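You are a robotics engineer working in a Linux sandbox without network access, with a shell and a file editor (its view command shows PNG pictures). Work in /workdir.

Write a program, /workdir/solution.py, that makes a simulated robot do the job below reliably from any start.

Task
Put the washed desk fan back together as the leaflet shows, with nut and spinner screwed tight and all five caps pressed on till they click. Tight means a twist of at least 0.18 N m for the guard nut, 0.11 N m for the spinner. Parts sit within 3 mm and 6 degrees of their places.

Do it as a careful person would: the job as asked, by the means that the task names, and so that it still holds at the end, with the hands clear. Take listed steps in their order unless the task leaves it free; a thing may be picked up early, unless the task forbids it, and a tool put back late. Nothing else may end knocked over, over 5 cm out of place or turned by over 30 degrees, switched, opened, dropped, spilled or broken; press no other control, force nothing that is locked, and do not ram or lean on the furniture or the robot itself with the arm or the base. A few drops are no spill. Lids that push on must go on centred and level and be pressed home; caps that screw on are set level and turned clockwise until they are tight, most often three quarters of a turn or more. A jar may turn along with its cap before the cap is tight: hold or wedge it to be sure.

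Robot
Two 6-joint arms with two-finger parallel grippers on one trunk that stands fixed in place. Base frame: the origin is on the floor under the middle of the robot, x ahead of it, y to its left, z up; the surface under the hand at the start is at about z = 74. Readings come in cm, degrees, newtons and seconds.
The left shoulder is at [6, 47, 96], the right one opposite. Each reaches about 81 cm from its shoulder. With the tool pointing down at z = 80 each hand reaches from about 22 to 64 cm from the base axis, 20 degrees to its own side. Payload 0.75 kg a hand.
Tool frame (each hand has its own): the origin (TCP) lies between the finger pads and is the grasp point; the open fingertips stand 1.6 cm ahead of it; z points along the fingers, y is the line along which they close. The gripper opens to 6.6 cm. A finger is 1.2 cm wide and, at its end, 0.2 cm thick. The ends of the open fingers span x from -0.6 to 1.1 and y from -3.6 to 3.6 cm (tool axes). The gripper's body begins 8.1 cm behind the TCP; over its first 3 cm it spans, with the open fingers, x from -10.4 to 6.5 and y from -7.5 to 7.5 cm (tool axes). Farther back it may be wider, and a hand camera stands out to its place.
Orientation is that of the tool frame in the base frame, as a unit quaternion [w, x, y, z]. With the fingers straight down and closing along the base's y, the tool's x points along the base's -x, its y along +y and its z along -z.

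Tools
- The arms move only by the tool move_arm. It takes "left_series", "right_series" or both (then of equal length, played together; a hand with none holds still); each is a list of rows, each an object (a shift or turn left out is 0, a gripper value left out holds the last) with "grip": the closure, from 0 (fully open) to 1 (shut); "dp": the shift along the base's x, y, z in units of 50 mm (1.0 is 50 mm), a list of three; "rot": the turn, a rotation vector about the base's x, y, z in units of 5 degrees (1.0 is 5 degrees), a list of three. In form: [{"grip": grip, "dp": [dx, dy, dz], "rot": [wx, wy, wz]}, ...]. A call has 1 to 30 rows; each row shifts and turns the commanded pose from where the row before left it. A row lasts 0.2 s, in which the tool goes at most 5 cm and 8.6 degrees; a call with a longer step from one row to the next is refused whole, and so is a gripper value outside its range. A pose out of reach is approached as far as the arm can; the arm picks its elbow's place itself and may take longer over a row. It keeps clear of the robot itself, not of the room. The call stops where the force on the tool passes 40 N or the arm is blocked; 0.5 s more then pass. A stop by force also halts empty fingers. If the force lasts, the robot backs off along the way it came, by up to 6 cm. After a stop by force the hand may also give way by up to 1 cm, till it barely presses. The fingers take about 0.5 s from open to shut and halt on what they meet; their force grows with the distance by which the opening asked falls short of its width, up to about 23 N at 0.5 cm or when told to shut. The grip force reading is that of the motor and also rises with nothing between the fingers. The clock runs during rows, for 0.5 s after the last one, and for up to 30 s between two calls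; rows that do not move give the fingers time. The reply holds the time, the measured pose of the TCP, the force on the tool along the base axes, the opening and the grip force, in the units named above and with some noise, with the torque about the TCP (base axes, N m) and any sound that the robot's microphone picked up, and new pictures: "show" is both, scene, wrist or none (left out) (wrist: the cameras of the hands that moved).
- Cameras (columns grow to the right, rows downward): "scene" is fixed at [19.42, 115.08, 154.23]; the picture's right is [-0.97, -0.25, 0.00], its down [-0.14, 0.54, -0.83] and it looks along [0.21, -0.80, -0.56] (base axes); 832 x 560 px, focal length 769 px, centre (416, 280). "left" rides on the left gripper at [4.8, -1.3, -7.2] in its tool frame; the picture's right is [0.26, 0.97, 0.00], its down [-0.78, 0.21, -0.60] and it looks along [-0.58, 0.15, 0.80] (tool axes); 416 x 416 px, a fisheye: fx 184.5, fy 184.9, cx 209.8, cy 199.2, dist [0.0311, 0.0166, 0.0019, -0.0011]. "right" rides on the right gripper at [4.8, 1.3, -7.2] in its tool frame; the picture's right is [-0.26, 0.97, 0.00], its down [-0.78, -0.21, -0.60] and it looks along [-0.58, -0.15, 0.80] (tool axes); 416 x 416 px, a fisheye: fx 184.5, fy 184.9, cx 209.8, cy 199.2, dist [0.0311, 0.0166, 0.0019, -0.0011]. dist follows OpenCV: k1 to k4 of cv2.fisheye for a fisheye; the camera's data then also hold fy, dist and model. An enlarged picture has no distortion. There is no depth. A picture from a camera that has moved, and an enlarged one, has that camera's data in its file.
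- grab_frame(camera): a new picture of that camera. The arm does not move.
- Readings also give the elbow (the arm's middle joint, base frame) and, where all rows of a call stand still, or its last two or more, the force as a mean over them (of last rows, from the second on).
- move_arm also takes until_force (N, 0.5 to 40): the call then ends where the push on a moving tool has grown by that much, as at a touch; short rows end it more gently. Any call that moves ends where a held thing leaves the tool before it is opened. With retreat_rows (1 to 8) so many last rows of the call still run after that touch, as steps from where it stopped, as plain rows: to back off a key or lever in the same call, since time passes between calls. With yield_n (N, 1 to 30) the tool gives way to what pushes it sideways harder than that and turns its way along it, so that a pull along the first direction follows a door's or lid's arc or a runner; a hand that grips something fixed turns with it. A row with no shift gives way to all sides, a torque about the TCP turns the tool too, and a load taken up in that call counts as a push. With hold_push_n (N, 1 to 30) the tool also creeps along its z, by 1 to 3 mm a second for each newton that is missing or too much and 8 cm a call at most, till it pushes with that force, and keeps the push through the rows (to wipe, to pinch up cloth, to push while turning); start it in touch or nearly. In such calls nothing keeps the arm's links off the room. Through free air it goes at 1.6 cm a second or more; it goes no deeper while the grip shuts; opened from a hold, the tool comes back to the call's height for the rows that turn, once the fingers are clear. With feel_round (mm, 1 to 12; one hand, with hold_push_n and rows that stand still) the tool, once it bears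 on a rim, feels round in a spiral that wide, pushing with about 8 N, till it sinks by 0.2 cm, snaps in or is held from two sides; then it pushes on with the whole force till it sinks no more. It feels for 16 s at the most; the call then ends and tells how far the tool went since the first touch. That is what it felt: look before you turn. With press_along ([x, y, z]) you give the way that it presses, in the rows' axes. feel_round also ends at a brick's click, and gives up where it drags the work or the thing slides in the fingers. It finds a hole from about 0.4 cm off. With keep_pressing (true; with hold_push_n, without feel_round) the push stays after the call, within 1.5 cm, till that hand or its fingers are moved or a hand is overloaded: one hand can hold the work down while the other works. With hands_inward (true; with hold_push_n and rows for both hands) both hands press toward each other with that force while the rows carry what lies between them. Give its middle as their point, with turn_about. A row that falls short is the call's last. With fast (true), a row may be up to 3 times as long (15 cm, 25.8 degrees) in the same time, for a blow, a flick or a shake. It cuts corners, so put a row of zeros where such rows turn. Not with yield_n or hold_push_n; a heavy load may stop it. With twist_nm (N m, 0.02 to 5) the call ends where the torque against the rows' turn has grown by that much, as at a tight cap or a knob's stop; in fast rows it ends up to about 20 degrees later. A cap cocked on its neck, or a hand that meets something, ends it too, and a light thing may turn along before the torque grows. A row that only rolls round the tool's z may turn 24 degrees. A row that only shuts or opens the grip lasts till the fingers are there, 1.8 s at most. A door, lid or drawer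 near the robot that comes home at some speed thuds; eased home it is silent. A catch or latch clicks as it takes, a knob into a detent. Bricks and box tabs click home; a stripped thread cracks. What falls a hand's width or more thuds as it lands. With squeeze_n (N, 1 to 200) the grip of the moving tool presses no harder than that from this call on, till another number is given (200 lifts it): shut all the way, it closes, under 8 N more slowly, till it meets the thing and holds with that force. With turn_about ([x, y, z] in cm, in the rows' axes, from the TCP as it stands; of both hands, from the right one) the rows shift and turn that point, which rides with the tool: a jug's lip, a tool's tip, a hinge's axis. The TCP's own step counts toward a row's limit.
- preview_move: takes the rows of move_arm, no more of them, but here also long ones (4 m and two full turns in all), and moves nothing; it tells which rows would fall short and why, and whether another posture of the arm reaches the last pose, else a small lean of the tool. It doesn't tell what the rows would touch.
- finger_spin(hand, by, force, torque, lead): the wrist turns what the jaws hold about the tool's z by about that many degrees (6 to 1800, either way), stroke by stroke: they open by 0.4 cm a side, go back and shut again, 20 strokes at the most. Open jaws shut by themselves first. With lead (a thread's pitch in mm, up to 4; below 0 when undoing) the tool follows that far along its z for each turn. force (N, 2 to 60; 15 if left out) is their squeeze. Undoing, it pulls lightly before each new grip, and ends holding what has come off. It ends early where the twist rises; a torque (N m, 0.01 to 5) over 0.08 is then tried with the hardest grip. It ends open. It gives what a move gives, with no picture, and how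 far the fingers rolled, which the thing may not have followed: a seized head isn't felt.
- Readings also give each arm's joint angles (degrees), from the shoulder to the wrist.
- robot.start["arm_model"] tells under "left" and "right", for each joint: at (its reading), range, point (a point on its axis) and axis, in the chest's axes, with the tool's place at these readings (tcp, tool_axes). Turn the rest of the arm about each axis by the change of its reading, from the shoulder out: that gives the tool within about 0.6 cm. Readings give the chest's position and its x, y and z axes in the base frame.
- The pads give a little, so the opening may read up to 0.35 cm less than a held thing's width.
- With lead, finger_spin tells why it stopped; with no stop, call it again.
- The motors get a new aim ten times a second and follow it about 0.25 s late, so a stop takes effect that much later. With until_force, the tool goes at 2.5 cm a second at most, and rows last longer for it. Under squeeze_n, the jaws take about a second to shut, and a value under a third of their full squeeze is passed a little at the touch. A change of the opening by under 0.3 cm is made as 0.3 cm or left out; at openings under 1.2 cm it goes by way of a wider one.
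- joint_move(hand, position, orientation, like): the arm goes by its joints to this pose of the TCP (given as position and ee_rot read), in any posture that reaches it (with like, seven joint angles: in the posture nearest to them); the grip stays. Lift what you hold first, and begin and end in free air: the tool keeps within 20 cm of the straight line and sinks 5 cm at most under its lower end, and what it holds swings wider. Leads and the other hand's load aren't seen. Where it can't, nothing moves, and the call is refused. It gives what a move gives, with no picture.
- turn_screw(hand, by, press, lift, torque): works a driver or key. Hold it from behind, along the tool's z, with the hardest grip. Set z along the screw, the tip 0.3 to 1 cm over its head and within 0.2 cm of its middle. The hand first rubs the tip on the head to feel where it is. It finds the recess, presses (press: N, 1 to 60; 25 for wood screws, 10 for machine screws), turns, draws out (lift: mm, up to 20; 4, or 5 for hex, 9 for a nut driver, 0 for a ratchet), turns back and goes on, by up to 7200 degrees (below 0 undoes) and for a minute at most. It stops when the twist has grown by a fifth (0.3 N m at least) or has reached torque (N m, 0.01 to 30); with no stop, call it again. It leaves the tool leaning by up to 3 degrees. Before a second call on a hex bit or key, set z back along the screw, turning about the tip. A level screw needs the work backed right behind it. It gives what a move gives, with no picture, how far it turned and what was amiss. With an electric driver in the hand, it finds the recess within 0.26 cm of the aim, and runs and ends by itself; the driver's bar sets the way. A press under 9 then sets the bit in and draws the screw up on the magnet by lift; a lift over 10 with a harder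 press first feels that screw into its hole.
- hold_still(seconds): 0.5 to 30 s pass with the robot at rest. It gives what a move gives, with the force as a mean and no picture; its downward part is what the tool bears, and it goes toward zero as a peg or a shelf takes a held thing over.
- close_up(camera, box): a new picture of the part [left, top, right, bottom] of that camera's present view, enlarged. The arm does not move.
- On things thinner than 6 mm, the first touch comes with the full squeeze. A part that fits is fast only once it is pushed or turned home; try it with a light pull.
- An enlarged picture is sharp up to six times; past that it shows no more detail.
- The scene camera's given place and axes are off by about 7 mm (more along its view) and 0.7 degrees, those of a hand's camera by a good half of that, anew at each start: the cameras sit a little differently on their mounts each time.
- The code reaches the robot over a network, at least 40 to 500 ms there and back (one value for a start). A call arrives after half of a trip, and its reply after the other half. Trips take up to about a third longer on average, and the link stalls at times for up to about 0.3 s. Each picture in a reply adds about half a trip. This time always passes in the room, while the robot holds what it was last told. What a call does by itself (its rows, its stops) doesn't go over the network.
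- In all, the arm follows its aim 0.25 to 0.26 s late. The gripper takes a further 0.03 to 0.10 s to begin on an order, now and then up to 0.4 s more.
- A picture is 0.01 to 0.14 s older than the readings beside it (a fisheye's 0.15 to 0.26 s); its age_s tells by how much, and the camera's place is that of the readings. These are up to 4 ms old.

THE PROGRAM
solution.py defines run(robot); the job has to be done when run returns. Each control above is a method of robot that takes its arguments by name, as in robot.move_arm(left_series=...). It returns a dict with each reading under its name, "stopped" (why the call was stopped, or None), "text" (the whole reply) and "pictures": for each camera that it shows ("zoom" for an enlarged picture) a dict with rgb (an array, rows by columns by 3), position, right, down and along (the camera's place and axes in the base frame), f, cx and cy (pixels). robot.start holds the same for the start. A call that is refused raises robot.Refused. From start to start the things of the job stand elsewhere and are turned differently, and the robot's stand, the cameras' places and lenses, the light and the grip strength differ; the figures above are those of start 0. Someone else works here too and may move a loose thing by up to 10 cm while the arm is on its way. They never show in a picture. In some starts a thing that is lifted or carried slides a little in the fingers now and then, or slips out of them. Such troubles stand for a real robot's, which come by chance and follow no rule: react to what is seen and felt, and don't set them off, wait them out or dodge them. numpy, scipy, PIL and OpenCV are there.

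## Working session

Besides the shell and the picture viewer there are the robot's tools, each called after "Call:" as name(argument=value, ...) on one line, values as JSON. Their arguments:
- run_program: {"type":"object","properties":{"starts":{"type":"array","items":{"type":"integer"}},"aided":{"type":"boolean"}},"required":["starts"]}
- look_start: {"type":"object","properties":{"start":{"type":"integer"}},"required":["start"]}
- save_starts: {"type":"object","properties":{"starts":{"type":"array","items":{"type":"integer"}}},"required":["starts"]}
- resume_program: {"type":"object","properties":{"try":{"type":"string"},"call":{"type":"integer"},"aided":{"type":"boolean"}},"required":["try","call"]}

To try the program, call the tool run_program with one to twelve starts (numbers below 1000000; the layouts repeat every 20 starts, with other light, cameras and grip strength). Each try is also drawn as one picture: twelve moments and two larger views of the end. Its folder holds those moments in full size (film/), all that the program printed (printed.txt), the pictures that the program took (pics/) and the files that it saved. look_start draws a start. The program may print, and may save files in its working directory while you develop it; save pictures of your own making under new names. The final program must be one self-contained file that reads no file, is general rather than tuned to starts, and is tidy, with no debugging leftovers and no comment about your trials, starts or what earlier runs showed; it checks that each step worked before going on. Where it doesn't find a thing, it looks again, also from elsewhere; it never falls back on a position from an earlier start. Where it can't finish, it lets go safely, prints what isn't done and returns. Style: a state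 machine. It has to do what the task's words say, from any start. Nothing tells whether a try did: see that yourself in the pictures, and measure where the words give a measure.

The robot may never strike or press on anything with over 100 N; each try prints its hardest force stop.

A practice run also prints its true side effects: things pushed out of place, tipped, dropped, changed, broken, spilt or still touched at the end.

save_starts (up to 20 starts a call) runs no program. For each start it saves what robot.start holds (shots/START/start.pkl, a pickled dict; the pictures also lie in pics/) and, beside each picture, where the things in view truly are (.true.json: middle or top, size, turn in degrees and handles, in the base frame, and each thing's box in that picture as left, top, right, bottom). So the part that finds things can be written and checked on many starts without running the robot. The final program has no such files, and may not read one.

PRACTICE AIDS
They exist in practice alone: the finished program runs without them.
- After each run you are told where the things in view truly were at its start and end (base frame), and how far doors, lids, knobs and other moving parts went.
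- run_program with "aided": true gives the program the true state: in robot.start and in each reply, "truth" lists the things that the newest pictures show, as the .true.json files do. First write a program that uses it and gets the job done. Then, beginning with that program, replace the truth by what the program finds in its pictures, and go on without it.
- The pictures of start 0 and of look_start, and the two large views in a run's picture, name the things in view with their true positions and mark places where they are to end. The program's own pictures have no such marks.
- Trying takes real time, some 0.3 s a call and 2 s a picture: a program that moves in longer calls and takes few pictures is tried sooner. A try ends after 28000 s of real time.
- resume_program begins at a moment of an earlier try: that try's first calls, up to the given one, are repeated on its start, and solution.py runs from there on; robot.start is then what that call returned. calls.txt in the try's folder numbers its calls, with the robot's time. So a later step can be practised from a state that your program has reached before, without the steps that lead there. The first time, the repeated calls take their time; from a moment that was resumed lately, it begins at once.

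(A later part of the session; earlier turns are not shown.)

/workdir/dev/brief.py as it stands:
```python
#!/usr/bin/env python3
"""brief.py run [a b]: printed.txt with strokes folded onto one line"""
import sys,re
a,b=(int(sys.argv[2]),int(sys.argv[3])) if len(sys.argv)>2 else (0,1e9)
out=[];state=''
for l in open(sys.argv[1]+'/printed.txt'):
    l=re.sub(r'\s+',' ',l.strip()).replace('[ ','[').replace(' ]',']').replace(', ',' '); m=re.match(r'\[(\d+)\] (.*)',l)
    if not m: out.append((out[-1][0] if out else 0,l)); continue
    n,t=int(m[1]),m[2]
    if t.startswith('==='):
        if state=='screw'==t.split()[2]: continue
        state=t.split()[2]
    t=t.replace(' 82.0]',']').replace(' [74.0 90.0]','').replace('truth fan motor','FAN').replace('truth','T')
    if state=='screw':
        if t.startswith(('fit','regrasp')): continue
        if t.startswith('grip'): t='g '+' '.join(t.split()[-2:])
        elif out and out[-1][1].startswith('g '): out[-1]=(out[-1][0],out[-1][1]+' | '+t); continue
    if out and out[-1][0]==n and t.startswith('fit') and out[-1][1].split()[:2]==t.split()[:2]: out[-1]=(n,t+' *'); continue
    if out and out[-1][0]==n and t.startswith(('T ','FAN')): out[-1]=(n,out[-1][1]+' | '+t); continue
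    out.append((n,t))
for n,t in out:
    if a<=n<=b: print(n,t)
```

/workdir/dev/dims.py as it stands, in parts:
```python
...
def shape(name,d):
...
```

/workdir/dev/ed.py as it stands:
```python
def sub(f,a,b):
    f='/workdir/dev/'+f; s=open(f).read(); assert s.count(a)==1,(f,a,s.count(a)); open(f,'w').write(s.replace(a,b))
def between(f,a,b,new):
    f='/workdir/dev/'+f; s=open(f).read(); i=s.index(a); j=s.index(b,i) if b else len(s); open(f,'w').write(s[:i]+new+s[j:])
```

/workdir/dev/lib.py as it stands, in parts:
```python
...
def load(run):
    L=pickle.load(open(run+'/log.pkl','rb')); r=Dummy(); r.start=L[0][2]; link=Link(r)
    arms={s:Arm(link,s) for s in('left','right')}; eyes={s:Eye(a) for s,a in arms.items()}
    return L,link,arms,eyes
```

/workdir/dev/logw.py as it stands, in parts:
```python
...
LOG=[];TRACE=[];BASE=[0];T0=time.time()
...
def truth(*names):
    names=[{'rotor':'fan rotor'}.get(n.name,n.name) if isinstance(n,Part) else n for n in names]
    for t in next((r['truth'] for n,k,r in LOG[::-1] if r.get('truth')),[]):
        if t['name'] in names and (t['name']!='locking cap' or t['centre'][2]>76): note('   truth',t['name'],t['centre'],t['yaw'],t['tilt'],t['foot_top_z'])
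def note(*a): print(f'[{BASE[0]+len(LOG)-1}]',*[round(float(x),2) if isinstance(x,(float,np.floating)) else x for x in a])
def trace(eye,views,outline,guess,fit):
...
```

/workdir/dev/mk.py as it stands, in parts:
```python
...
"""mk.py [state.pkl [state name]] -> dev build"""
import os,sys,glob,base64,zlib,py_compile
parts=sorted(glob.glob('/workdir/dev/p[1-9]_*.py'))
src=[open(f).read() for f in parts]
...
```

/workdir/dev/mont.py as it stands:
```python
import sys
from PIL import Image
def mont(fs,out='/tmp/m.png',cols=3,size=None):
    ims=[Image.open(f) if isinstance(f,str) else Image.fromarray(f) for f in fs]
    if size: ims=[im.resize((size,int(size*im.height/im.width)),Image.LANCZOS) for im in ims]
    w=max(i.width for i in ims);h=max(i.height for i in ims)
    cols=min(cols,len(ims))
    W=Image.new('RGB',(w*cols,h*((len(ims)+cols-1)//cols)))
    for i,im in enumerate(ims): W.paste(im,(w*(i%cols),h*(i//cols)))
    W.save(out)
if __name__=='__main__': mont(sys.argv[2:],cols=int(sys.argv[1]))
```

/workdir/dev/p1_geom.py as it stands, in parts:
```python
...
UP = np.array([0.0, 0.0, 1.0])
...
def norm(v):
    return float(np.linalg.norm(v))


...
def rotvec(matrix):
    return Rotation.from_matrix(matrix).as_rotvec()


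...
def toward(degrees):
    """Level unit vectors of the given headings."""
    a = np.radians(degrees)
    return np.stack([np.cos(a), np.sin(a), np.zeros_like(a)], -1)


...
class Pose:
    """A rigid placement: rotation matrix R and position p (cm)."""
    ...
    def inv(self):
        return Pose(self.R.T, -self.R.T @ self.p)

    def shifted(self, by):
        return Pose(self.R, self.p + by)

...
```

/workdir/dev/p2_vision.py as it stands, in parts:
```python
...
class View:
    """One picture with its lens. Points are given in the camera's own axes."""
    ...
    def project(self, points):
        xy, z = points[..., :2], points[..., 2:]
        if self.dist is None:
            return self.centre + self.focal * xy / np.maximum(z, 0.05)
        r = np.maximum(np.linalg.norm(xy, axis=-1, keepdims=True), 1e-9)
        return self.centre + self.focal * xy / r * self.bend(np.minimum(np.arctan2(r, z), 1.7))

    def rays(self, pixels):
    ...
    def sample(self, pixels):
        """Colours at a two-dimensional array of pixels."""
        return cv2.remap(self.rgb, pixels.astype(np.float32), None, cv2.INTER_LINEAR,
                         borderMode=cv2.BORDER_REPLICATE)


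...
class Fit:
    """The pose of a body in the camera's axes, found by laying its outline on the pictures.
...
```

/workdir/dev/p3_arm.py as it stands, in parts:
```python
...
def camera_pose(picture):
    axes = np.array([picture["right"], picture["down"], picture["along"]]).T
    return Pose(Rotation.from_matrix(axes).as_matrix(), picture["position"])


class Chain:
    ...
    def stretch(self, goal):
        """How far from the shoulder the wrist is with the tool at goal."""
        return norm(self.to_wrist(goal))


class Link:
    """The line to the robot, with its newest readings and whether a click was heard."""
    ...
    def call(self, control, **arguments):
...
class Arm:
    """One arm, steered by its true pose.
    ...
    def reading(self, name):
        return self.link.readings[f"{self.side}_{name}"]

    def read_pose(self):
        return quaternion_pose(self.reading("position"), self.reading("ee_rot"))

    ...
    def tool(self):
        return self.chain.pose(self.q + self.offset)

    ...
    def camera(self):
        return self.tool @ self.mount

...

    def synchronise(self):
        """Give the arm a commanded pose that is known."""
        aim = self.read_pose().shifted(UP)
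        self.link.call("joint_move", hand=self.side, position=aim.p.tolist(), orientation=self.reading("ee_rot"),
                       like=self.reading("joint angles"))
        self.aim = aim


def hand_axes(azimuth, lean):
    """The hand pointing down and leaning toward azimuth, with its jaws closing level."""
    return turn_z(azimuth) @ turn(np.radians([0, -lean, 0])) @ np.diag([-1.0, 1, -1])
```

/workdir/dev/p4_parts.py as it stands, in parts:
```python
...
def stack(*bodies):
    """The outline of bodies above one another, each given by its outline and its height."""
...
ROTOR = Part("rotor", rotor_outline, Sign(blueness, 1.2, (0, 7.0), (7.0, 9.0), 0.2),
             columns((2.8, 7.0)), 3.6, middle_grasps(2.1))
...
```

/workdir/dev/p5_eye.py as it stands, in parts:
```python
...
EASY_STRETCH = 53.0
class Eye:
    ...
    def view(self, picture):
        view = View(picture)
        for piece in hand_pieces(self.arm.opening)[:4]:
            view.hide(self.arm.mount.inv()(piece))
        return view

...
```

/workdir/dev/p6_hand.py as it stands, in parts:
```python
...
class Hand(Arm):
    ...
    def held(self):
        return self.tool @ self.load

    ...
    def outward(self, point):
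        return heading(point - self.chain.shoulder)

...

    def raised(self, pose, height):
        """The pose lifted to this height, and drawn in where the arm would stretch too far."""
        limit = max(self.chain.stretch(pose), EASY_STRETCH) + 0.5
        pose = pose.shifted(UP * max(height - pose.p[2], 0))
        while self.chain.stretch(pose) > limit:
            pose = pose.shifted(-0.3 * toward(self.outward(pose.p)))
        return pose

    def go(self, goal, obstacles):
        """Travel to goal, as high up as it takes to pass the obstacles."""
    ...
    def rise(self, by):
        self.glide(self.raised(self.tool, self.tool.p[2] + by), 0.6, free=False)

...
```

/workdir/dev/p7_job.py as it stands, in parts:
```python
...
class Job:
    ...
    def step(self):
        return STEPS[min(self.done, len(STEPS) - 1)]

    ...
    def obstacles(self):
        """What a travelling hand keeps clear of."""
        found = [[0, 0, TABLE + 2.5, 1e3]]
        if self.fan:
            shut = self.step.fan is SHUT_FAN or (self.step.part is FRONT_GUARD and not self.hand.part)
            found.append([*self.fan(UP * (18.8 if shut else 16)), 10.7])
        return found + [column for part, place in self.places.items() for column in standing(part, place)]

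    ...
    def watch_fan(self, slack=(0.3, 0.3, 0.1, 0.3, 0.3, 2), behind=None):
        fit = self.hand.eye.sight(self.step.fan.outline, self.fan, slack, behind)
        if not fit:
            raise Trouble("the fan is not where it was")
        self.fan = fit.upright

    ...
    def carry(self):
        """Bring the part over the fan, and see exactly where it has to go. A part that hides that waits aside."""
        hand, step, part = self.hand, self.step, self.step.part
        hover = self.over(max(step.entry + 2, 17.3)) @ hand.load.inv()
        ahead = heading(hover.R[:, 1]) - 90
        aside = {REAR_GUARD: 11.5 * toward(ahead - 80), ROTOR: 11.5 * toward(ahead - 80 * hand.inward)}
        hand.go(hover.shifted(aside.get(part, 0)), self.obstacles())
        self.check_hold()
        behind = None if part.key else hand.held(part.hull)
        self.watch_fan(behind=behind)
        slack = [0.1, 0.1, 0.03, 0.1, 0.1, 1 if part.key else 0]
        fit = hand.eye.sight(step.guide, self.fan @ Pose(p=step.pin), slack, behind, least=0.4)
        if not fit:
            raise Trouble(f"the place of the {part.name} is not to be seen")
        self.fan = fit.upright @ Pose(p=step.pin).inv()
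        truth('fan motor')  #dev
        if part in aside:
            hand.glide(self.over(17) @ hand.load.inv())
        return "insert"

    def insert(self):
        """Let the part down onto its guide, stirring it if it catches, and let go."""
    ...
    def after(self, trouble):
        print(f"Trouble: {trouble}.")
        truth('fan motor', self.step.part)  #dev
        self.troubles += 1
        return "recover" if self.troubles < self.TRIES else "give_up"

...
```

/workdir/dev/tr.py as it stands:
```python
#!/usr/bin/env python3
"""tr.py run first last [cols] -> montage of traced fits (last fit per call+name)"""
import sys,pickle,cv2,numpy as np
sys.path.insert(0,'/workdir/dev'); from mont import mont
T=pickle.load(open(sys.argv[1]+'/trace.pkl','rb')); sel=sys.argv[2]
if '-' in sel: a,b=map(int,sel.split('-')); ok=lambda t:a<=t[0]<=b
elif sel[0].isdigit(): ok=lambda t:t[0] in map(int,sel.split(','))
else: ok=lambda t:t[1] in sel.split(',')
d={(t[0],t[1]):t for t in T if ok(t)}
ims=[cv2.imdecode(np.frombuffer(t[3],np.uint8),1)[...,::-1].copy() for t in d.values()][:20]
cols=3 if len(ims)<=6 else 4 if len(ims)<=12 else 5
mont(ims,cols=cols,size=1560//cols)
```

```bash
cd /workdir; for s in 34 42 39 27; do echo == $s; python3 dev/brief.py runs/022_start$s | grep "fit motor\|calib\|Trouble\|plan\|carry \[" | awk '/fit motor/{printf "%s:%s ",$1,$4; next}{print substr($0,1,230)}'; echo; done; python3 dev/tr.py runs/022_start39 motor
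```

```text
== 34
17 calib [0. 0. 0. 0. 0. 0. 0. 0. 0.] [0.03 0.14 -0.06 -1.73 0.68 0.06 0.06 0.17 0.] res [0.9 1.6 0.9 0.6]
21:0.55 22:0.21 23:0.38 24:0.33 25:0.31 26:0.43 30:0.71 33:0.74 36:0.69 39:0.63 39 calib [0. 0. 0. 0. 0. 0. 0. 0. 0.] [0.02 0.15 -0.05 -1.75 0.64 -0.12 0. 0.18 -0.] res [1.3 1.7 1.1 0.6 2.1 0.9 0.5 1.6]
54 calib [0.02 0.03 0.08 2.29 0.29 2.17 0.27 -0.17 -0.03] [0.02 0.15 -0.05 -1.75 0.64 -0.12 0. 0.18 -0.] res [1.3 1.7 1.1 0.6 2.1 0.9 0.5 1.6 0.5 0.4 1.1 0.7]
58:0.67 61:0.74 64:0.7 67:0.77 67 calib [-0.74 -0.09 0.19 2.28 0.28 2.12 0.32 -0.14 -0.03] [0.57 -0. -0.08 -1.76 0.76 -0.14 -0.01 0.22 -0.] res [1.7 1.4 1.3 0.7 2. 0.8 0.7 1.9 0.6 0.4 1.2 0.7 1.7 1.4 2.1 1.1] | FAN [47.9 9.6] -97.0 0 | T rear guard [57.0 34.1 7
69 plan fan lean 18.0 strain [0.39 0.23] stretch [50.83 44.46] [array([-2. 49. 7.]) array([3. 41. -9.])]
73:0.76 78 carry [36.33 7.28 73.89] [36. 7.5 73.87] [5.9 -3.6 0.2] 2.79 | FAN [36.4 7.5] -117.0 0
83:0.76 88 plan rear guard lean 0.0 strain [0.04 0.11] stretch [50.06 47.68] [array([0. 58. 14.]) array([0. 66. 23.])]
105:0.66 107:0.69 
== 42
17 calib [0. 0. 0. 0. 0. 0. 0. 0. 0.] [-0.06 0.05 -0.71 -3.29 1.7 -4.85 0.1 0.38 -0.04] res [1.8 1.4 0.4 0.9]
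21:0.79 24:0.82 27:0.76 30:0.78 30 calib [0. 0. 0. 0. 0. 0. 0. 0. 0.] [-0.05 0.14 -0.58 -3.31 1.51 -4.71 0.02 0.35 -0.04] res [1.8 2.5 0.8 1.2 2.2 1.6 1. 1.6]
45 calib [0.06 -0.22 -0.2 -0.64 1.66 2.05 0.31 -0.2 -0.03] [-0.05 0.14 -0.58 -3.31 1.51 -4.71 0.02 0.35 -0.04] res [1.8 2.5 0.8 1.2 2.2 1.6 1. 1.6 0.7 0.7 0.7 0.4]
49:0.7 52:0.71 55:0.72 58:0.74 58 calib [0.23 0.07 -0.54 -0.54 1.73 2.28 0.25 -0.18 -0.03] [1.36 0.25 -0.66 -3.31 1.5 -4.67 0.03 0.33 -0.04] res [1.7 2.6 0.8 1.2 2.3 1.7 0.9 1.5 1. 1.4 1.2 0.9 1.9 1. 1.5 1.5] | FAN [54.9 -3.3] -86.0 0 | T rear guard [59.4 18.9 
61 plan fan lean 38.0 strain [3.53 3.58] stretch [53.14 45.24] [array([-11. 31. 17.]) array([45. 32. -72.])]
65:0.84 70 carry [40.76 -3.72 74.2] [40.5 -3.75 74.2] [7.6 5.3 -4.5] 2.79 | FAN [41.1 -3.6] -42.0 0
75:0.79 81 plan rear guard lean 0.0 strain [2.58 6.26] stretch [51.54 54.4] [array([0. 61. 99.]) array([0. 77. 84.])]
100:0.62 102:0.61 
== 39
17 calib [0. 0. 0. 0. 0. 0. 0. 0. 0.] [-0.01 0.18 -0.19 -1.47 -0.49 -1.47 0.12 -0.16 -0.02] res [0.2 0.5 0.6 0.8]
21:0.8 24:0.55 25:0.59 26:0.37 27:0.36 28:0.37 29:0.45 32:0.79 35:0.83 35 calib [0. 0. 0. 0. 0. 0. 0. 0. 0.] [-0.02 0.13 -0.25 -1.48 -0.4 -1.61 0.12 -0.12 -0.02] res [0.3 0.8 0.6 0.9 0.7 0.8 0.8]
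50 calib [-0.05 -0.02 0.09 2.26 -1.17 -0.86 -0.23 0.11 0.01] [-0.02 0.13 -0.25 -1.48 -0.4 -1.61 0.12 -0.12 -0.02] res [0.3 0.8 0.6 0.9 0.7 0.8 0.8 0.6 0.5 0.6 0.8]
54:0.71 57:0.72 60:0.72 63:0.72 63 calib [-0.78 -0.03 0.08 2.28 -1.15 -1.02 -0.31 0.17 0.01] [0.2 0.21 -0.26 -1.48 -0.44 -1.59 0.13 -0.14 -0.02] res [0.3 0.6 0.6 0.8 0.8 1. 0.8 0.4 1.1 1.4 0.9 1.4 2.8 1.1 1.4] | FAN [44.1 -4.7] -84.0 0 | T rear guard [51.7 16.8 
66 plan fan lean 22.0 strain [0.46 1.01] stretch [50.5 46.01] [array([-7. 45. 17.]) array([18. 43. -46.])]
70:0.8 75 carry [33.98 -3.58 74.05] [34. -3.75 74.02] [9.2 10.6 -5.6] 2.81 | FAN [33.5 -3.4] -35.0 0 [74.0 90.1]
80:0.83 86 plan rear guard lean 0.0 strain [0.44 3.51] stretch [48.81 53.58] [array([0. 56. 46.]) array([0. 75. 39.])]
102:0.48 102 Trouble: the fan is not where it was. | FAN [33.3 -3.4] -35.0 0 | T rear guard [31.4 -11.9 91.1] -124.0 2 [88.2 94.0]
102 Trouble: joint_move was refused: it found no way there; nothing moved.
103 Trouble: joint_move was refused: it found no way there; nothing moved.
104 Trouble: joint_move was refused: it found no way there; nothing moved.
105 Trouble: joint_move was refused: it found no way there; nothing moved.
106 Trouble: joint_move was refused: it found no way there; nothing moved.
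107 Trouble: joint_move was refused: it found no way there; nothing moved.

== 27
17 calib [0. 0. 0. 0. 0. 0. 0. 0. 0.] [-0.1 0.1 -0.28 2.13 3.28 -2.18 -0.39 -0.19 -0.03] res [1.6 1.9 1.1 1.]
21:0.24 22:0.32 23:0.5 24:0.34 25:0.43 26:0.4 30:0.76 33:0.8 36:0.72 39:0.8 39 calib [0. 0. 0. 0. 0. 0. 0. 0. 0.] [-0.12 0.12 -0.39 2.15 3.34 -2.4 -0.44 -0.27 -0.03] res [1.9 1.8 1.8 1.1 2.8 0.9 5.5 1.5]
54 calib [0.03 -0.02 0.17 -1.88 0.36 -0.05 -0. -0.01 0.] [-0.12 0.12 -0.39 2.15 3.34 -2.4 -0.44 -0.27 -0.03] res [1.9 1.8 1.8 1.1 2.8 0.9 5.5 1.5 0.5 1.1 0.5 0.8]
58:0.81 61:0.83 64:0.71 67:0.78 67 calib [0.96 -0.11 0.39 -1.85 0.27 -0.08 0.01 -0.06 0.] [-1.05 0.04 -0.43 2.15 3.42 -2.39 -0.44 -0.24 -0.03] res [1.8 1.9 1.8 1.2 3. 0.8 5.3 1.4 1. 1. 0.7 0.8 1. 1.7 2.3 0.5] | FAN [47.3 10.2] -104.0 0 | T rear guard [57.1 33.3 
69 plan fan lean 18.0 strain [0.21 0.23] stretch [49.73 43.14] [array([1. 47. -3.]) array([3. 39. -9.])]
73:0.79 78 carry [36.05 9.09 73.91] [35.75 9. 73.92] [8.0 -5.4 0.4] 2.79 | FAN [36.5 9.1] -116.0 0
83:0.79 88 plan rear guard lean 0.0 strain [0.05 0.1] stretch [49.92 46.41] [array([0. 58. 16.]) array([0. 65. 22.])]
92 Trouble: the rear guard is not where it was. | FAN [36.5 9.1] -116.0 0 | T rear guard [56.3 38.9 76.9] -86.0 0 [74.4 79.4]
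100:0.8 107 plan rear guard lean 0.0 strain [0.02 0.1] stretch [48.85 46.31] [array([0. 56. 10.]) array([0. 65. 22.])]
125:0.76 127:0.75 
```

View /tmp/m.png

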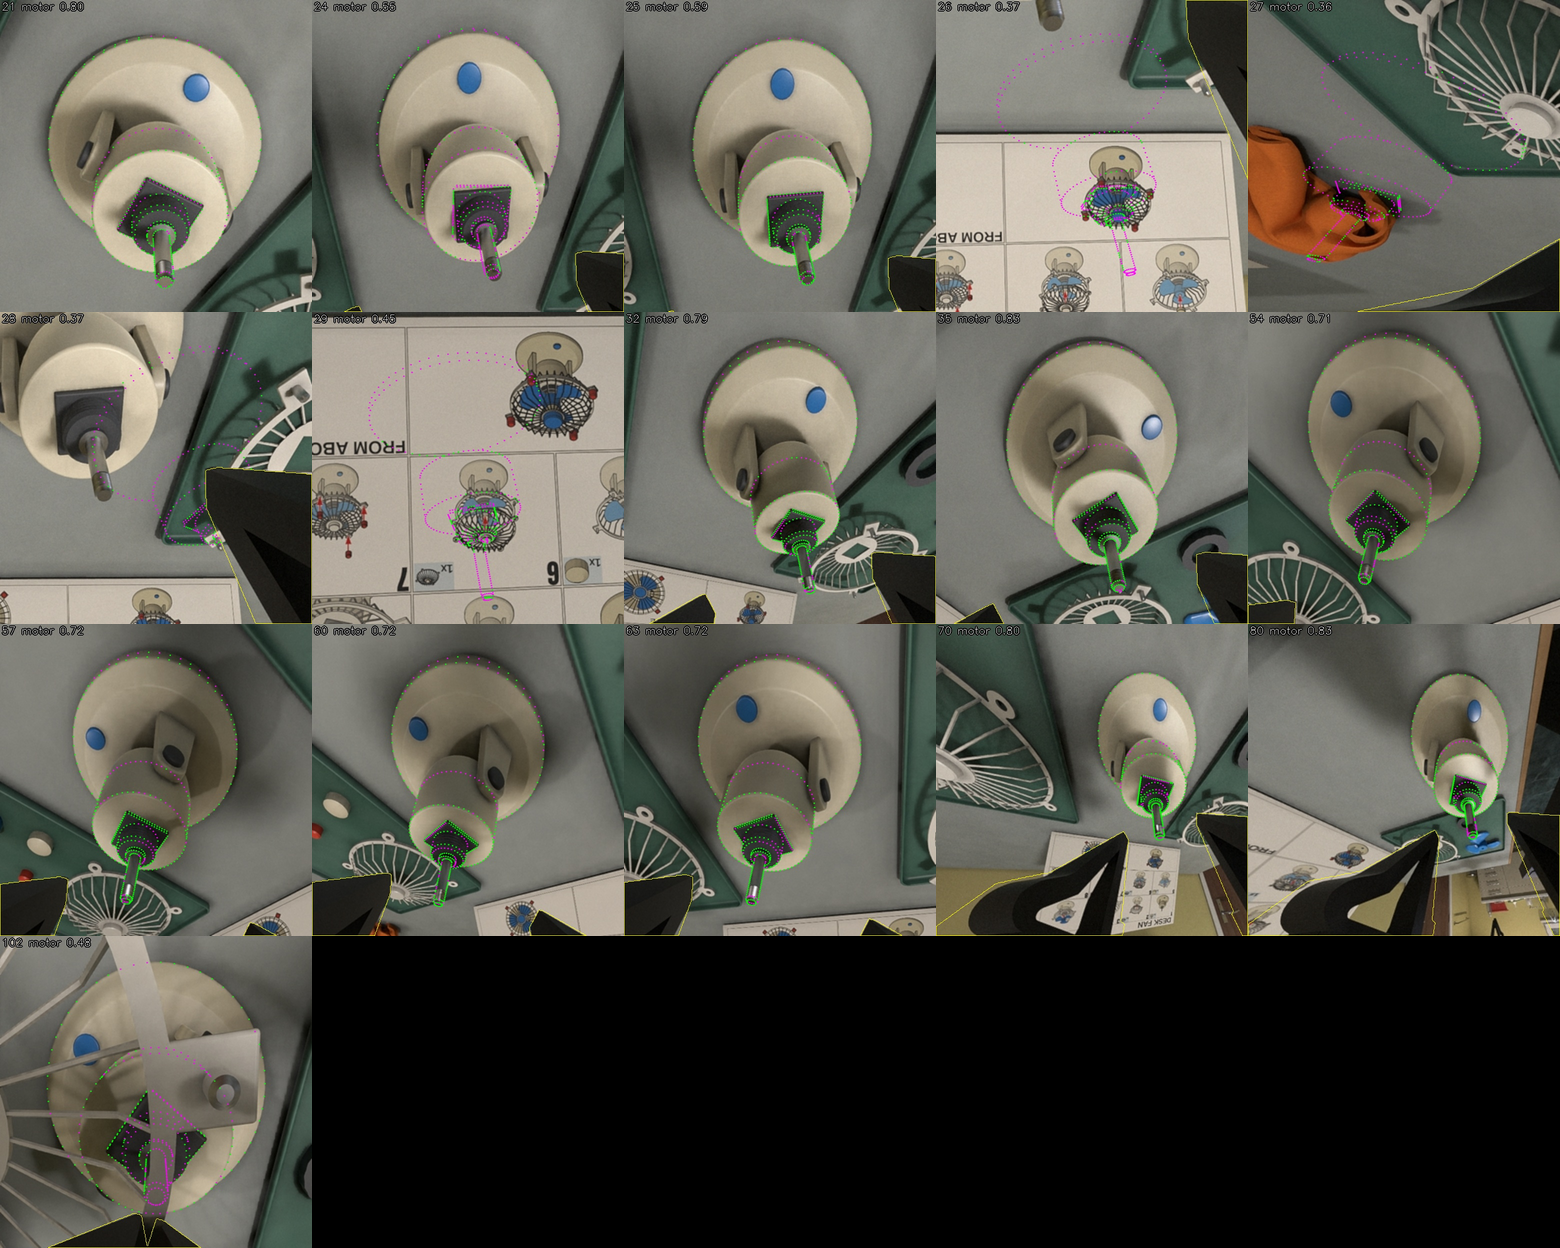

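View /workdir/runs/022_start39/film.png

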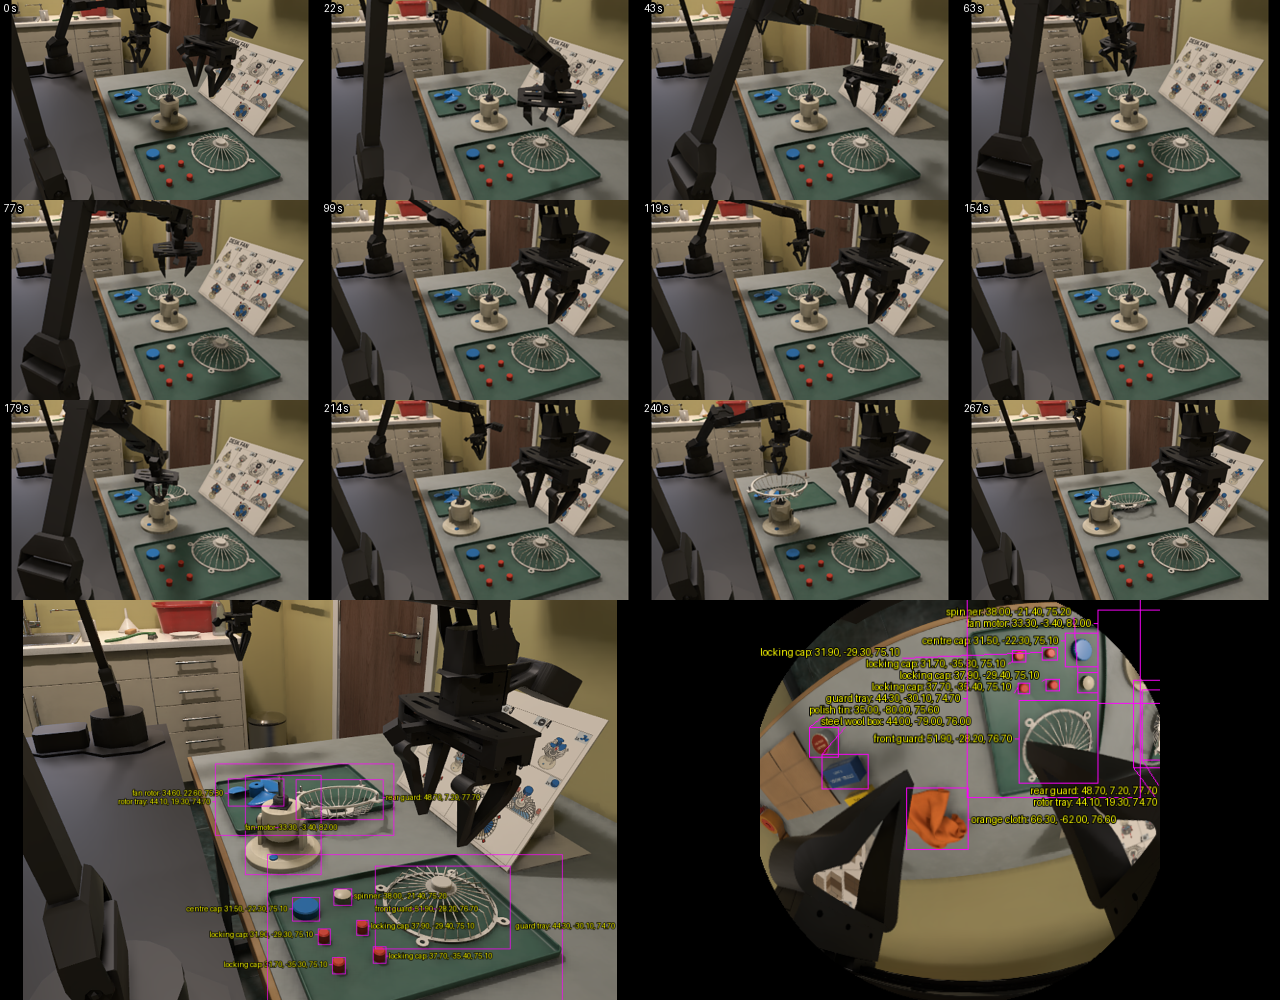

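```bash
cd /workdir; cat > /tmp/h.py <<'E'
import pickle,numpy as np
L=pickle.load(open('runs/022_start39/log.pkl','rb'))
for i in list(range(92,99))+list(range(103,114)):
    n,k,r=L[i]
    if n in('close_up','grab_frame'): continue
    print(i,n,len(k.get('left_series',[])),r.get('time_s'),r.get('left_position'),r.get('left_ee_rot'),r.get('left_force'),r.get('left_opening'),r.get('left_finger_force'),r.get('heard'),[(t['centre'],t['tilt']) for t in r.get('truth',[]) if t['name']=='rear guard'])
print(np.round([r['dp']+r['rot'] for r in L[110][1]['left_series']],2).tolist())
E
python3 /tmp/h.py; sed -n 100,125p runs/022_start39/calls.txt | cut -c1-150
```

```text
92 move_arm 2 222.5 [49.09, 25.1, 78.61] [0.003, -0.163, 0.987, 0.018] [-4.2, 2.1, 0.5] 0.43 33.2 None [([51.2, 16.8, 76.9], 0)]
93 move_arm 10 225.1 [49.14, 25.16, 81.46] [0.002, -0.162, 0.987, 0.021] [3.2, -1.7, -3.8] 0.43 32.6 None [([51.2, 16.8, 79.6], 1)]
96 move_arm 13 229.2 [49.03, 25.39, 97.82] [0.004, -0.169, 0.985, 0.025] [1.6, 0.3, -7.6] 0.43 33.0 None [([51.0, 17.0, 95.3], 3)]
97 move_arm 19 233.6 [33.75, -3.01, 96.44] [0.018, 0.097, 0.995, 0.002] [7.0, -11.2, 1.9] 0.43 32.6 None [([31.0, -11.4, 94.1], 2)]
98 move_arm 7 235.9 [34.1, -3.56, 93.56] [0.013, 0.097, 0.995, 0.008] [9.5, -17.3, -2.5] 0.43 32.9 None [([31.4, -11.9, 91.1], 2)]
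103 move_arm 10 239.9 [33.82, -2.88, 96.33] [0.016, 0.096, 0.995, 0.007] [9.6, -18.4, -0.6] 0.43 33.0 None [([31.1, -11.3, 93.8], 3)]
104 move_arm 10 242.7 [33.38, -2.02, 99.75] [0.019, 0.093, 0.995, 0.002] [1.3, -2.4, -2.6] 0.43 32.8 None [([30.8, -10.7, 97.6], 3)]
105 move_arm 10 245.5 [32.75, -0.78, 103.51] [0.027, 0.094, 0.995, -0.011] [-7.3, 11.3, -5.9] 0.43 32.8 None [([30.0, -9.3, 101.3], 3)]
106 move_arm 10 248.3 [32.19, 0.3, 106.57] [0.031, 0.093, 0.995, -0.017] [6.4, -12.5, 1.4] 0.43 32.5 None [([29.5, -8.3, 104.7], 4)]
107 move_arm 10 251.1 [31.42, 1.77, 109.57] [0.033, 0.092, 0.995, -0.021] [4.4, -9.6, 1.0] 0.43 33.2 None [([28.7, -6.9, 107.5], 4)]
108 move_arm 10 254.0 [30.58, 3.39, 112.42] [0.037, 0.091, 0.995, -0.026] [1.4, 0.1, -4.0] 0.43 33.2 None [([27.9, -5.3, 109.7], 5)]
109 move_arm 10 256.8 [29.61, 5.29, 115.24] [0.04, 0.09, 0.995, -0.031] [-1.8, 2.4, -7.3] 0.43 33.1 None [([26.9, -3.4, 112.6], 6)]
110 move_arm 19 260.7 [48.57, 21.21, 96.07] [0.017, -0.13, 0.991, 0.014] [8.5, -5.4, 3.7] 0.0 25.6 thud [([48.7, 7.2, 77.7], 11)]
111 move_arm 2 262.7 [48.61, 21.18, 96.05] [0.018, -0.13, 0.991, 0.014] [7.8, -5.6, 3.3] 1.19 0.1 None [([48.7, 7.2, 77.7], 11)]
112 move_arm 20 267.3 [37.76, 47.46, 103.35] [0.004, -0.002, 1.0, 0.012] [6.5, 1.0, 1.4] 1.19 0.1 None [([48.7, 7.2, 77.7], 11)]
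100 236.1 s close_up
101 236.4 s grab_frame
102 236.6 s close_up
103 239.9 s move_arm
104 242.7 s move_arm
105 245.5 s move_arm
106 248.3 s move_arm
107 251.1 s move_arm
108 254.0 s move_arm
109 256.8 s move_arm
110 260.7 s move_arm
111 262.7 s move_arm
112 267.3 s move_armTraceback (most recent call last):
  File "/tmp/h.py", line 4, in <module>
    n,k,r=L[i]
          ~^^^
IndexError: list index out of range
```

```bash
cd /workdir/dev; cat > /tmp/e.py <<'E'
import sys; sys.path.insert(0,'/workdir/dev')
from ed import *
sub('logw.py',"def note(*a): print(f'[{BASE[0]+len(LOG)-1}]',*[round(float(x),2) if isinstance(x,(float,np.floating)) else x for x in a])",
"NOTES=open('notes.txt','w')\ndef note(*a): print(f'[{BASE[0]+len(LOG)-1}]',*[round(float(x),2) if isinstance(x,(float,np.floating)) else x for x in a],file=NOTES,flush=True)")
sub('logw.py',"(t['name']!='locking cap' or t['centre'][2]>76)","(t['name']!='locking cap' or t['centre'][2]>76 or t['tilt']>3)")
sub('brief.py',"for l in open(sys.argv[1]+'/printed.txt'):","import os\nfor l in open(sys.argv[1]+('/notes.txt' if os.path.exists(sys.argv[1]+'/notes.txt') else '/printed.txt')):")
sub('p7_job.py',"        truth('fan motor', self.step.part)  #dev\n","        note('Trouble', trouble); self.link.call('grab_frame', camera='scene'); truth('fan motor', self.step.part)  #dev\n")
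between('p6_hand.py','    def raised(self','    def go(','''    def nudged(self, pose, by):
        """The pose shifted, and drawn in where the arm would stretch too far."""
        limit = np.clip(self.chain.stretch(pose), EASY_STRETCH, EASY_STRETCH + 2) + 0.5
        pose = pose.shifted(by)
        for _ in range(int(norm(by) / 0.3)):
            if self.chain.stretch(pose) > limit:
                pose = pose.shifted(-0.3 * toward(self.outward(pose.p)))
        return pose

    def raised(self, pose, height):
        return self.nudged(pose, UP * max(height - pose.p[2], 0))

''')
sub('p6_hand.py','self.raised(self.tool, self.tool.p[2] + by)','self.nudged(self.tool, UP * by)')
between('p3_arm.py','    def synchronise','\n\ndef hand_axes','''    def synchronise(self):
        """Give the arm a commanded pose that is known, where it takes one."""
        aim = self.read_pose().shifted(UP)
        with suppress(Trouble):
            self.link.call("joint_move", hand=self.side, position=aim.p.tolist(), orientation=self.reading("ee_rot"),
                           like=self.reading("joint angles"))
            self.aim = aim
''')
sub('p7_job.py','11.5 * toward(ahead - 80), ROTOR','11.5 * toward(ahead - 60), ROTOR')
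sub('p7_job.py','hand.go(hover.shifted(aside.get(part, 0)), self.obstacles())','hand.go(hand.nudged(hover, aside.get(part, 0)), self.obstacles())')
sub('p7_job.py','behind = None if part.key else hand.held(part.hull)','behind = hand.held(part.hull * (0.35 if part.key else 1))')
sub('p7_job.py','self.fan, slack, behind)','self.fan, slack, behind, least=0.42)')
E
python3 /tmp/e.py; cat > /tmp/t.py <<'E'
exec(open('/workdir/dev/lib.py').read())
def note(*a):pass
def trace(*a):pass
for run,calls in (('022_start39',[(23,24),(23,25)]),('022_start34',[(20,21),(38,39)]),('022_start27',[(20,23)])):
    L,link,arms,eyes=load('/workdir/runs/'+run); T=pickle.load(open(f'/workdir/runs/{run}/trace.pkl','rb'))
    for w,c in calls:
        for n,k,r in L[:c+1]: link.readings.update(r)
        ts=[t for t in T if t[0]==c]; e=eyes[ts[0][2]]
        views=[e.view(list(L[i][2]['pictures'].values())[0]) for i in (w,c)]
        pose=Pose(*ts[-1][4:6]); print(run,c,[round(t[6],2) for t in ts],ts[-1][8],Pose(*ts[-1][7:9]).tilt,end=' -> ')
        for sl in ([.5,.5,.8,3,3,5],[.2,.2,.4,2,2,2]):
            f=Fit(views,motor_outline,pose,sl); pose=f.pose; print(round(f.share,2),(e.arm.camera@pose).p,end=' ')
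        print()
E
python3 /tmp/t.py
```

```text
022_start39 24 [0.84, 0.55, 0.55] [44.76 -5.1  74.06] 0.4904261581475864 -> 0.55 [43.58 -4.72 73.96] 0.55 [43.58 -4.73 73.96] 
022_start39 25 [0.84, 0.59, 0.59] [44.87 -5.02 73.98] 0.18090019283298775 -> 0.59 [43.7  -4.63 73.87] 0.6 [43.7  -4.63 73.87] 
022_start34 21 [0.75, 0.56, 0.55] [48.41  9.21 73.85] 2.5162613810936216 -> 0.54 [47.79 10.6  74.47] 0.54 [47.78 10.58 74.47] 
022_start34 39 [0.73, 0.63, 0.63] [48.25  9.1  73.77] 0.12860554528565996 -> 0.63 [48.01 10.2  74.46] 0.63 [48.01 10.2  74.46] 
022_start27 23 [0.58, 0.49, 0.5] [80.09  7.77 74.03] 10.240616595396931 -> 0.49 [83.57  6.8  76.94] 0.5 [83.57  6.81 76.94] 
```

```bash
cd /workdir/dev; cat > /tmp/t.py <<'E'
exec(open('/workdir/dev/lib.py').read())
def note(*a):pass
def trace(*a):pass
for run in ('022_start39','022_start34','022_start42'):
    L,link,arms,eyes=load('/workdir/runs/'+run)
    print(run)
    for i,(n,k,r) in enumerate(L[:-1]):
        link.readings.update(r)
        if n=='grab_frame' and L[i+1][0]=='close_up':
            e=eyes[k['camera']]; pw=list(r['pictures'].values())[0]; pz=L[i+1][2]['pictures']['zoom']
            w,z=View(pw),View(pz)
            px=np.stack(np.meshgrid(np.arange(z.rgb.shape[1]),np.arange(z.rgb.shape[0])),-1).astype(float)
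            a=w.sample(w.project(z.rays(px))).mean(-1); b=cv2.GaussianBlur(z.rgb.mean(-1),(0,0),1.5)
            M=np.eye(2,3,dtype=np.float32)
            try: cv2.findTransformECC(a,b,M,cv2.MOTION_EUCLIDEAN,(3,30,1e-4),None,5)
            except Exception: pass
            d=camera_pose(pw).inv()@camera_pose(pz); d0=(e.arm.chain.pose(e.arm.q)@Arm(Link(link.robot),k['camera']).mount).inv()@camera_pose(pz)
            c=M@[208,208,1]-208
            print(i,L[i-1][0][:5],'shift deg',np.degrees(c/z.focal[0]),'cam moved',np.degrees(rotvec(d.R)),round(norm(d.p),2),'vs reply',round(norm(d0.p),2),pw.get('age_s'))
E
python3 /tmp/t.py
```

```text
022_start39
6 joint shift deg [0.06 0.07] cam moved [-0. -0.  0.] 0.0 vs reply 0.08 0.208
9 move_ shift deg [0.05 0.01] cam moved [-0. -0.  0.] 0.01 vs reply 0.09 0.187
13 move_ shift deg [0.03 0.01] cam moved [-0.  0.  0.] 0.0 vs reply 0.05 0.203
16 move_ shift deg [ 0.05 -0.  ] cam moved [-0.01 -0.    0.  ] 0.01 vs reply 0.05 0.187
20 joint shift deg [-0.01  0.07] cam moved [-0.01 -0.    0.  ] 0.01 vs reply 0.08 0.207
23 move_ shift deg [0.45 0.46] cam moved [ 0.03 -0.04 -0.02] 0.02 vs reply 0.06 0.192
31 move_ shift deg [-0.12 -0.17] cam moved [ 0.25  0.03 -0.16] 0.08 vs reply 0.05 0.201
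34 move_ shift deg [ 0.06 -0.04] cam moved [-0.02  0.   -0.01] 0.02 vs reply 0.16 0.217
39 joint shift deg [0.03 0.04] cam moved [-0. -0. -0.] 0.01 vs reply 0.04 0.172
42 move_ shift deg [0.06 0.05] cam moved [-0. -0.  0.] 0.01 vs reply 0.04 0.169
46 move_ shift deg [0.03 0.  ] cam moved [-0.  0. -0.] 0.0 vs reply 0.06 0.179
49 move_ shift deg [0.04 0.02] cam moved [-0.    0.    0.01] 0.0 vs reply 0.03 0.187
53 joint shift deg [0.02 0.04] cam moved [-0.01 -0.   -0.  ] 0.01 vs reply 0.04 0.186
56 move_ shift deg [-0.02 -0.23] cam moved [-0.06  0.01 -0.  ] 0.02 vs reply 0.09 0.187
59 move_ shift deg [0.08 0.04] cam moved [-0. -0. -0.] 0.0 vs reply 0.03 0.164
62 move_ shift deg [-0.15  0.17] cam moved [0.   0.01 0.01] 0.01 vs reply 0.01 0.173
69 move_ shift deg [ 0.04 -0.02] cam moved [ 0.01 -0.   -0.  ] 0.0 vs reply 0.07 0.213
79 move_ shift deg [ 0.04 -0.08] cam moved [-0.  0. -0.] 0.0 vs reply 0.13 0.215
85 joint shift deg [0.01 0.03] cam moved [-0.04 -0.01 -0.01] 0.05 vs reply 0.12 0.193
89 move_ shift deg [ 0.42 -0.28] cam moved [ 0.  0. -0.] 0.0 vs reply 0.02 0.182
94 move_ shift deg [-0.01  0.09] cam moved [ 0. -0. -0.] 0.0 vs reply 0.04 0.195
99 move_ shift deg [-0.09  0.13] cam moved [-0.02 -0.06 -0.02] 0.09 vs reply 0.02 0.171
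101 close shift deg [-0.01 -0.01] cam moved [ 0.   -0.01 -0.  ] 0.01 vs reply 0.02 0.173
022_start34
6 joint shift deg [0.07 0.24] cam moved [ 0.01 -0.   -0.  ] 0.01 vs reply 0.08 0.247
9 move_ shift deg [0.27 0.18] cam moved [ 0.   -0.   -0.01] 0.01 vs reply 0.14 0.247
13 move_ shift deg [-0.    0.05] cam moved [-0.  0. -0.] 0.0 vs reply 0.02 0.238
16 move_ shift deg [-0.12 -0.07] cam moved [-0.  0.  0.] 0.0 vs reply 0.08 0.254
20 joint shift deg [0.16 0.56] cam moved [ 0.  0. -0.] 0.01 vs reply 0.11 0.257
29 joint shift deg [0.   0.09] cam moved [0. 0. 0.] 0.01 vs reply 0.1 0.229
32 move_ shift deg [-0.1   0.08] cam moved [-0.    0.    0.01] 0.0 vs reply 0.09 0.228
35 move_ shift deg [-0.15 -0.1 ] cam moved [-0.02  0.01  0.  ] 0.0 vs reply 0.12 0.236
38 move_ shift deg [-0.29  0.34] cam moved [-0.01  0.    0.02] 0.02 vs reply 0.14 0.228
43 joint shift deg [0.02 0.08] cam moved [-0.01  0.   -0.  ] 0.01 vs reply 0.03 0.186
46 move_ shift deg [0.04 0.04] cam moved [0. 0. 0.] 0.0 vs reply 0.06 0.172
50 move_ shift deg [ 0.02 -0.01] cam moved [-0.  0.  0.] 0.0 vs reply 0.07 0.16
53 move_ shift deg [ 0.14 -0.05] cam moved [ 0. -0. -0.] 0.0 vs reply 0.05 0.173
57 joint shift deg [-0.06  0.43] cam moved [0.02 0.   0.  ] 0.01 vs reply 0.05 0.18
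60 move_ shift deg [ 0.02 -0.04] cam moved [-0.01 -0.    0.  ] 0.01 vs reply 0.05 0.161
63 move_ shift deg [0.02 0.04] cam moved [ 0.   -0.    0.01] 0.0 vs reply 0.05 0.167
66 move_ shift deg [-0.    0.01] cam moved [-0. -0.  0.] 0.01 vs reply 0.03 0.172
72 move_ shift deg [0.   0.03] cam moved [-0. -0.  0.] 0.0 vs reply 0.05 0.162
82 move_ shift deg [ 0.02 -0.17] cam moved [-0.01  0.    0.  ] 0.0 vs reply 0.06 0.176
87 joint shift deg [0.02 0.08] cam moved [ 0.01 -0.   -0.  ] 0.0 vs reply 0.05 0.156
91 move_ shift deg [ 0.37 -0.07] cam moved [-0.02 -0.    0.  ] 0.01 vs reply 0.03 0.185
97 move_ shift deg [-0.05  0.05] cam moved [0.01 0.   0.  ] 0.0 vs reply 0.03 0.164
102 move_ shift deg [-0.13  0.01] cam moved [-0.01  0.01  0.01] 0.0 vs reply 0.06 0.175
104 close shift deg [-0.03  0.05] cam moved [0. 0. 0.] 0.0 vs reply 0.08 0.175
106 close shift deg [0.02 0.02] cam moved [ 0. -0. -0.] 0.01 vs reply 0.09 0.182
110 move_ shift deg [-0.16 -0.01] cam moved [0. 0. 0.] 0.0 vs reply 0.02 0.185
114 move_ shift deg [-0.12  0.01] cam moved [0. 0. 0.] 0.0 vs reply 0.04 0.173
117 move_ shift deg [-0.16 -0.01] cam moved [0. 0. 0.] 0.0 vs reply 0.05 0.164
121 move_ shift deg [0.13 0.27] cam moved [-0.01 -0.    0.  ] 0.0 vs reply 0.03 0.158
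022_start42
6 joint shift deg [0.03 0.01] cam moved [-0.  0.  0.] 0.01 vs reply 0.06 0.18
9 move_ shift deg [0.03 0.  ] cam moved [-0.   -0.    0.01] 0.02 vs reply 0.08 0.161
13 move_ shift deg [0.06 0.02] cam moved [ 0.01 -0.   -0.  ] 0.01 vs reply 0.04 0.165
16 move_ shift deg [0.06 0.04] cam moved [-0. -0.  0.] 0.01 vs reply 0.05 0.183
20 joint shift deg [-0.01  0.03] cam moved [-0.01 -0.   -0.  ] 0.01 vs reply 0.06 0.187
23 move_ shift deg [-0.02  0.1 ] cam moved [-0.  0. -0.] 0.01 vs reply 0.05 0.185
26 move_ shift deg [0.01 0.05] cam moved [-0. -0.  0.] 0.0 vs reply 0.05 0.16
29 move_ shift deg [-0.02  0.06] cam moved [-0.   -0.01  0.  ] 0.0 vs reply 0.06 0.172
34 joint shift deg [0.05 0.04] cam moved [-0.01 -0.   -0.  ] 0.01 vs reply 0.05 0.171
37 move_ shift deg [ 0.04 -0.09] cam moved [-0.   -0.    0.01] 0.01 vs reply 0.02 0.185
41 move_ shift deg [ 0.02 -0.  ] cam moved [-0.01  0.    0.01] 0.01 vs reply 0.08 0.162
44 move_ shift deg [ 0.06 -0.03] cam moved [-0.02 -0.   -0.  ] 0.02 vs reply 0.05 0.16
48 joint shift deg [0.06 0.03] cam moved [-0.01 -0.   -0.01] 0.01 vs reply 0.08 0.167
51 move_ shift deg [0.05 0.04] cam moved [-0.01 -0.    0.  ] 0.0 vs reply 0.06 0.185
54 move_ shift deg [0.03 0.07] cam moved [ 0.  0. -0.] 0.0 vs reply 0.08 0.157
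57 move_ shift deg [0.05 0.07] cam moved [-0.01 -0.   -0.  ] 0.01 vs reply 0.11 0.169
64 move_ shift deg [-0.08  0.07] cam moved [-0.01  0.    0.  ] 0.0 vs reply 0.08 0.177
74 move_ shift deg [ 0.14 -0.1 ] cam moved [ 0.15 -0.08  0.11] 0.12 vs reply 0.19 0.173
80 joint shift deg [ 0.04 -0.01] cam moved [-0.01 -0.   -0.  ] 0.01 vs reply 0.06 0.185
84 move_ shift deg [0.15 0.13] cam moved [0. 0. 0.] 0.01 vs reply 0.02 0.166
92 move_ shift deg [-0.08 -0.05] cam moved [-0.   -0.01 -0.  ] 0.01 vs reply 0.03 0.185
97 move_ shift deg [-0.2  -0.03] cam moved [0. 0. 0.] 0.01 vs reply 0.02 0.159
99 close shift deg [ 0.01 -0.02] cam moved [0. 0. 0.] 0.01 vs reply 0.03 0.172
101 close shift deg [ 0.02 -0.01] cam moved [-0. -0. -0.] 0.0 vs reply 0.03 0.162
105 move_ shift deg [-0.22 -0.22] cam moved [-0.01 -0.   -0.  ] 0.01 vs reply 0.05 0.156
110 move_ shift deg [-0.21 -0.15] cam moved [-0. -0.  0.] 0.01 vs reply 0.05 0.185
113 move_ shift deg [-0.27 -0.16] cam moved [-0.  0.  0.] 0.0 vs reply 0.05 0.157
117 move_ shift deg [0.27 0.38] cam moved [0. 0. 0.] 0.01 vs reply 0.04 0.176
```

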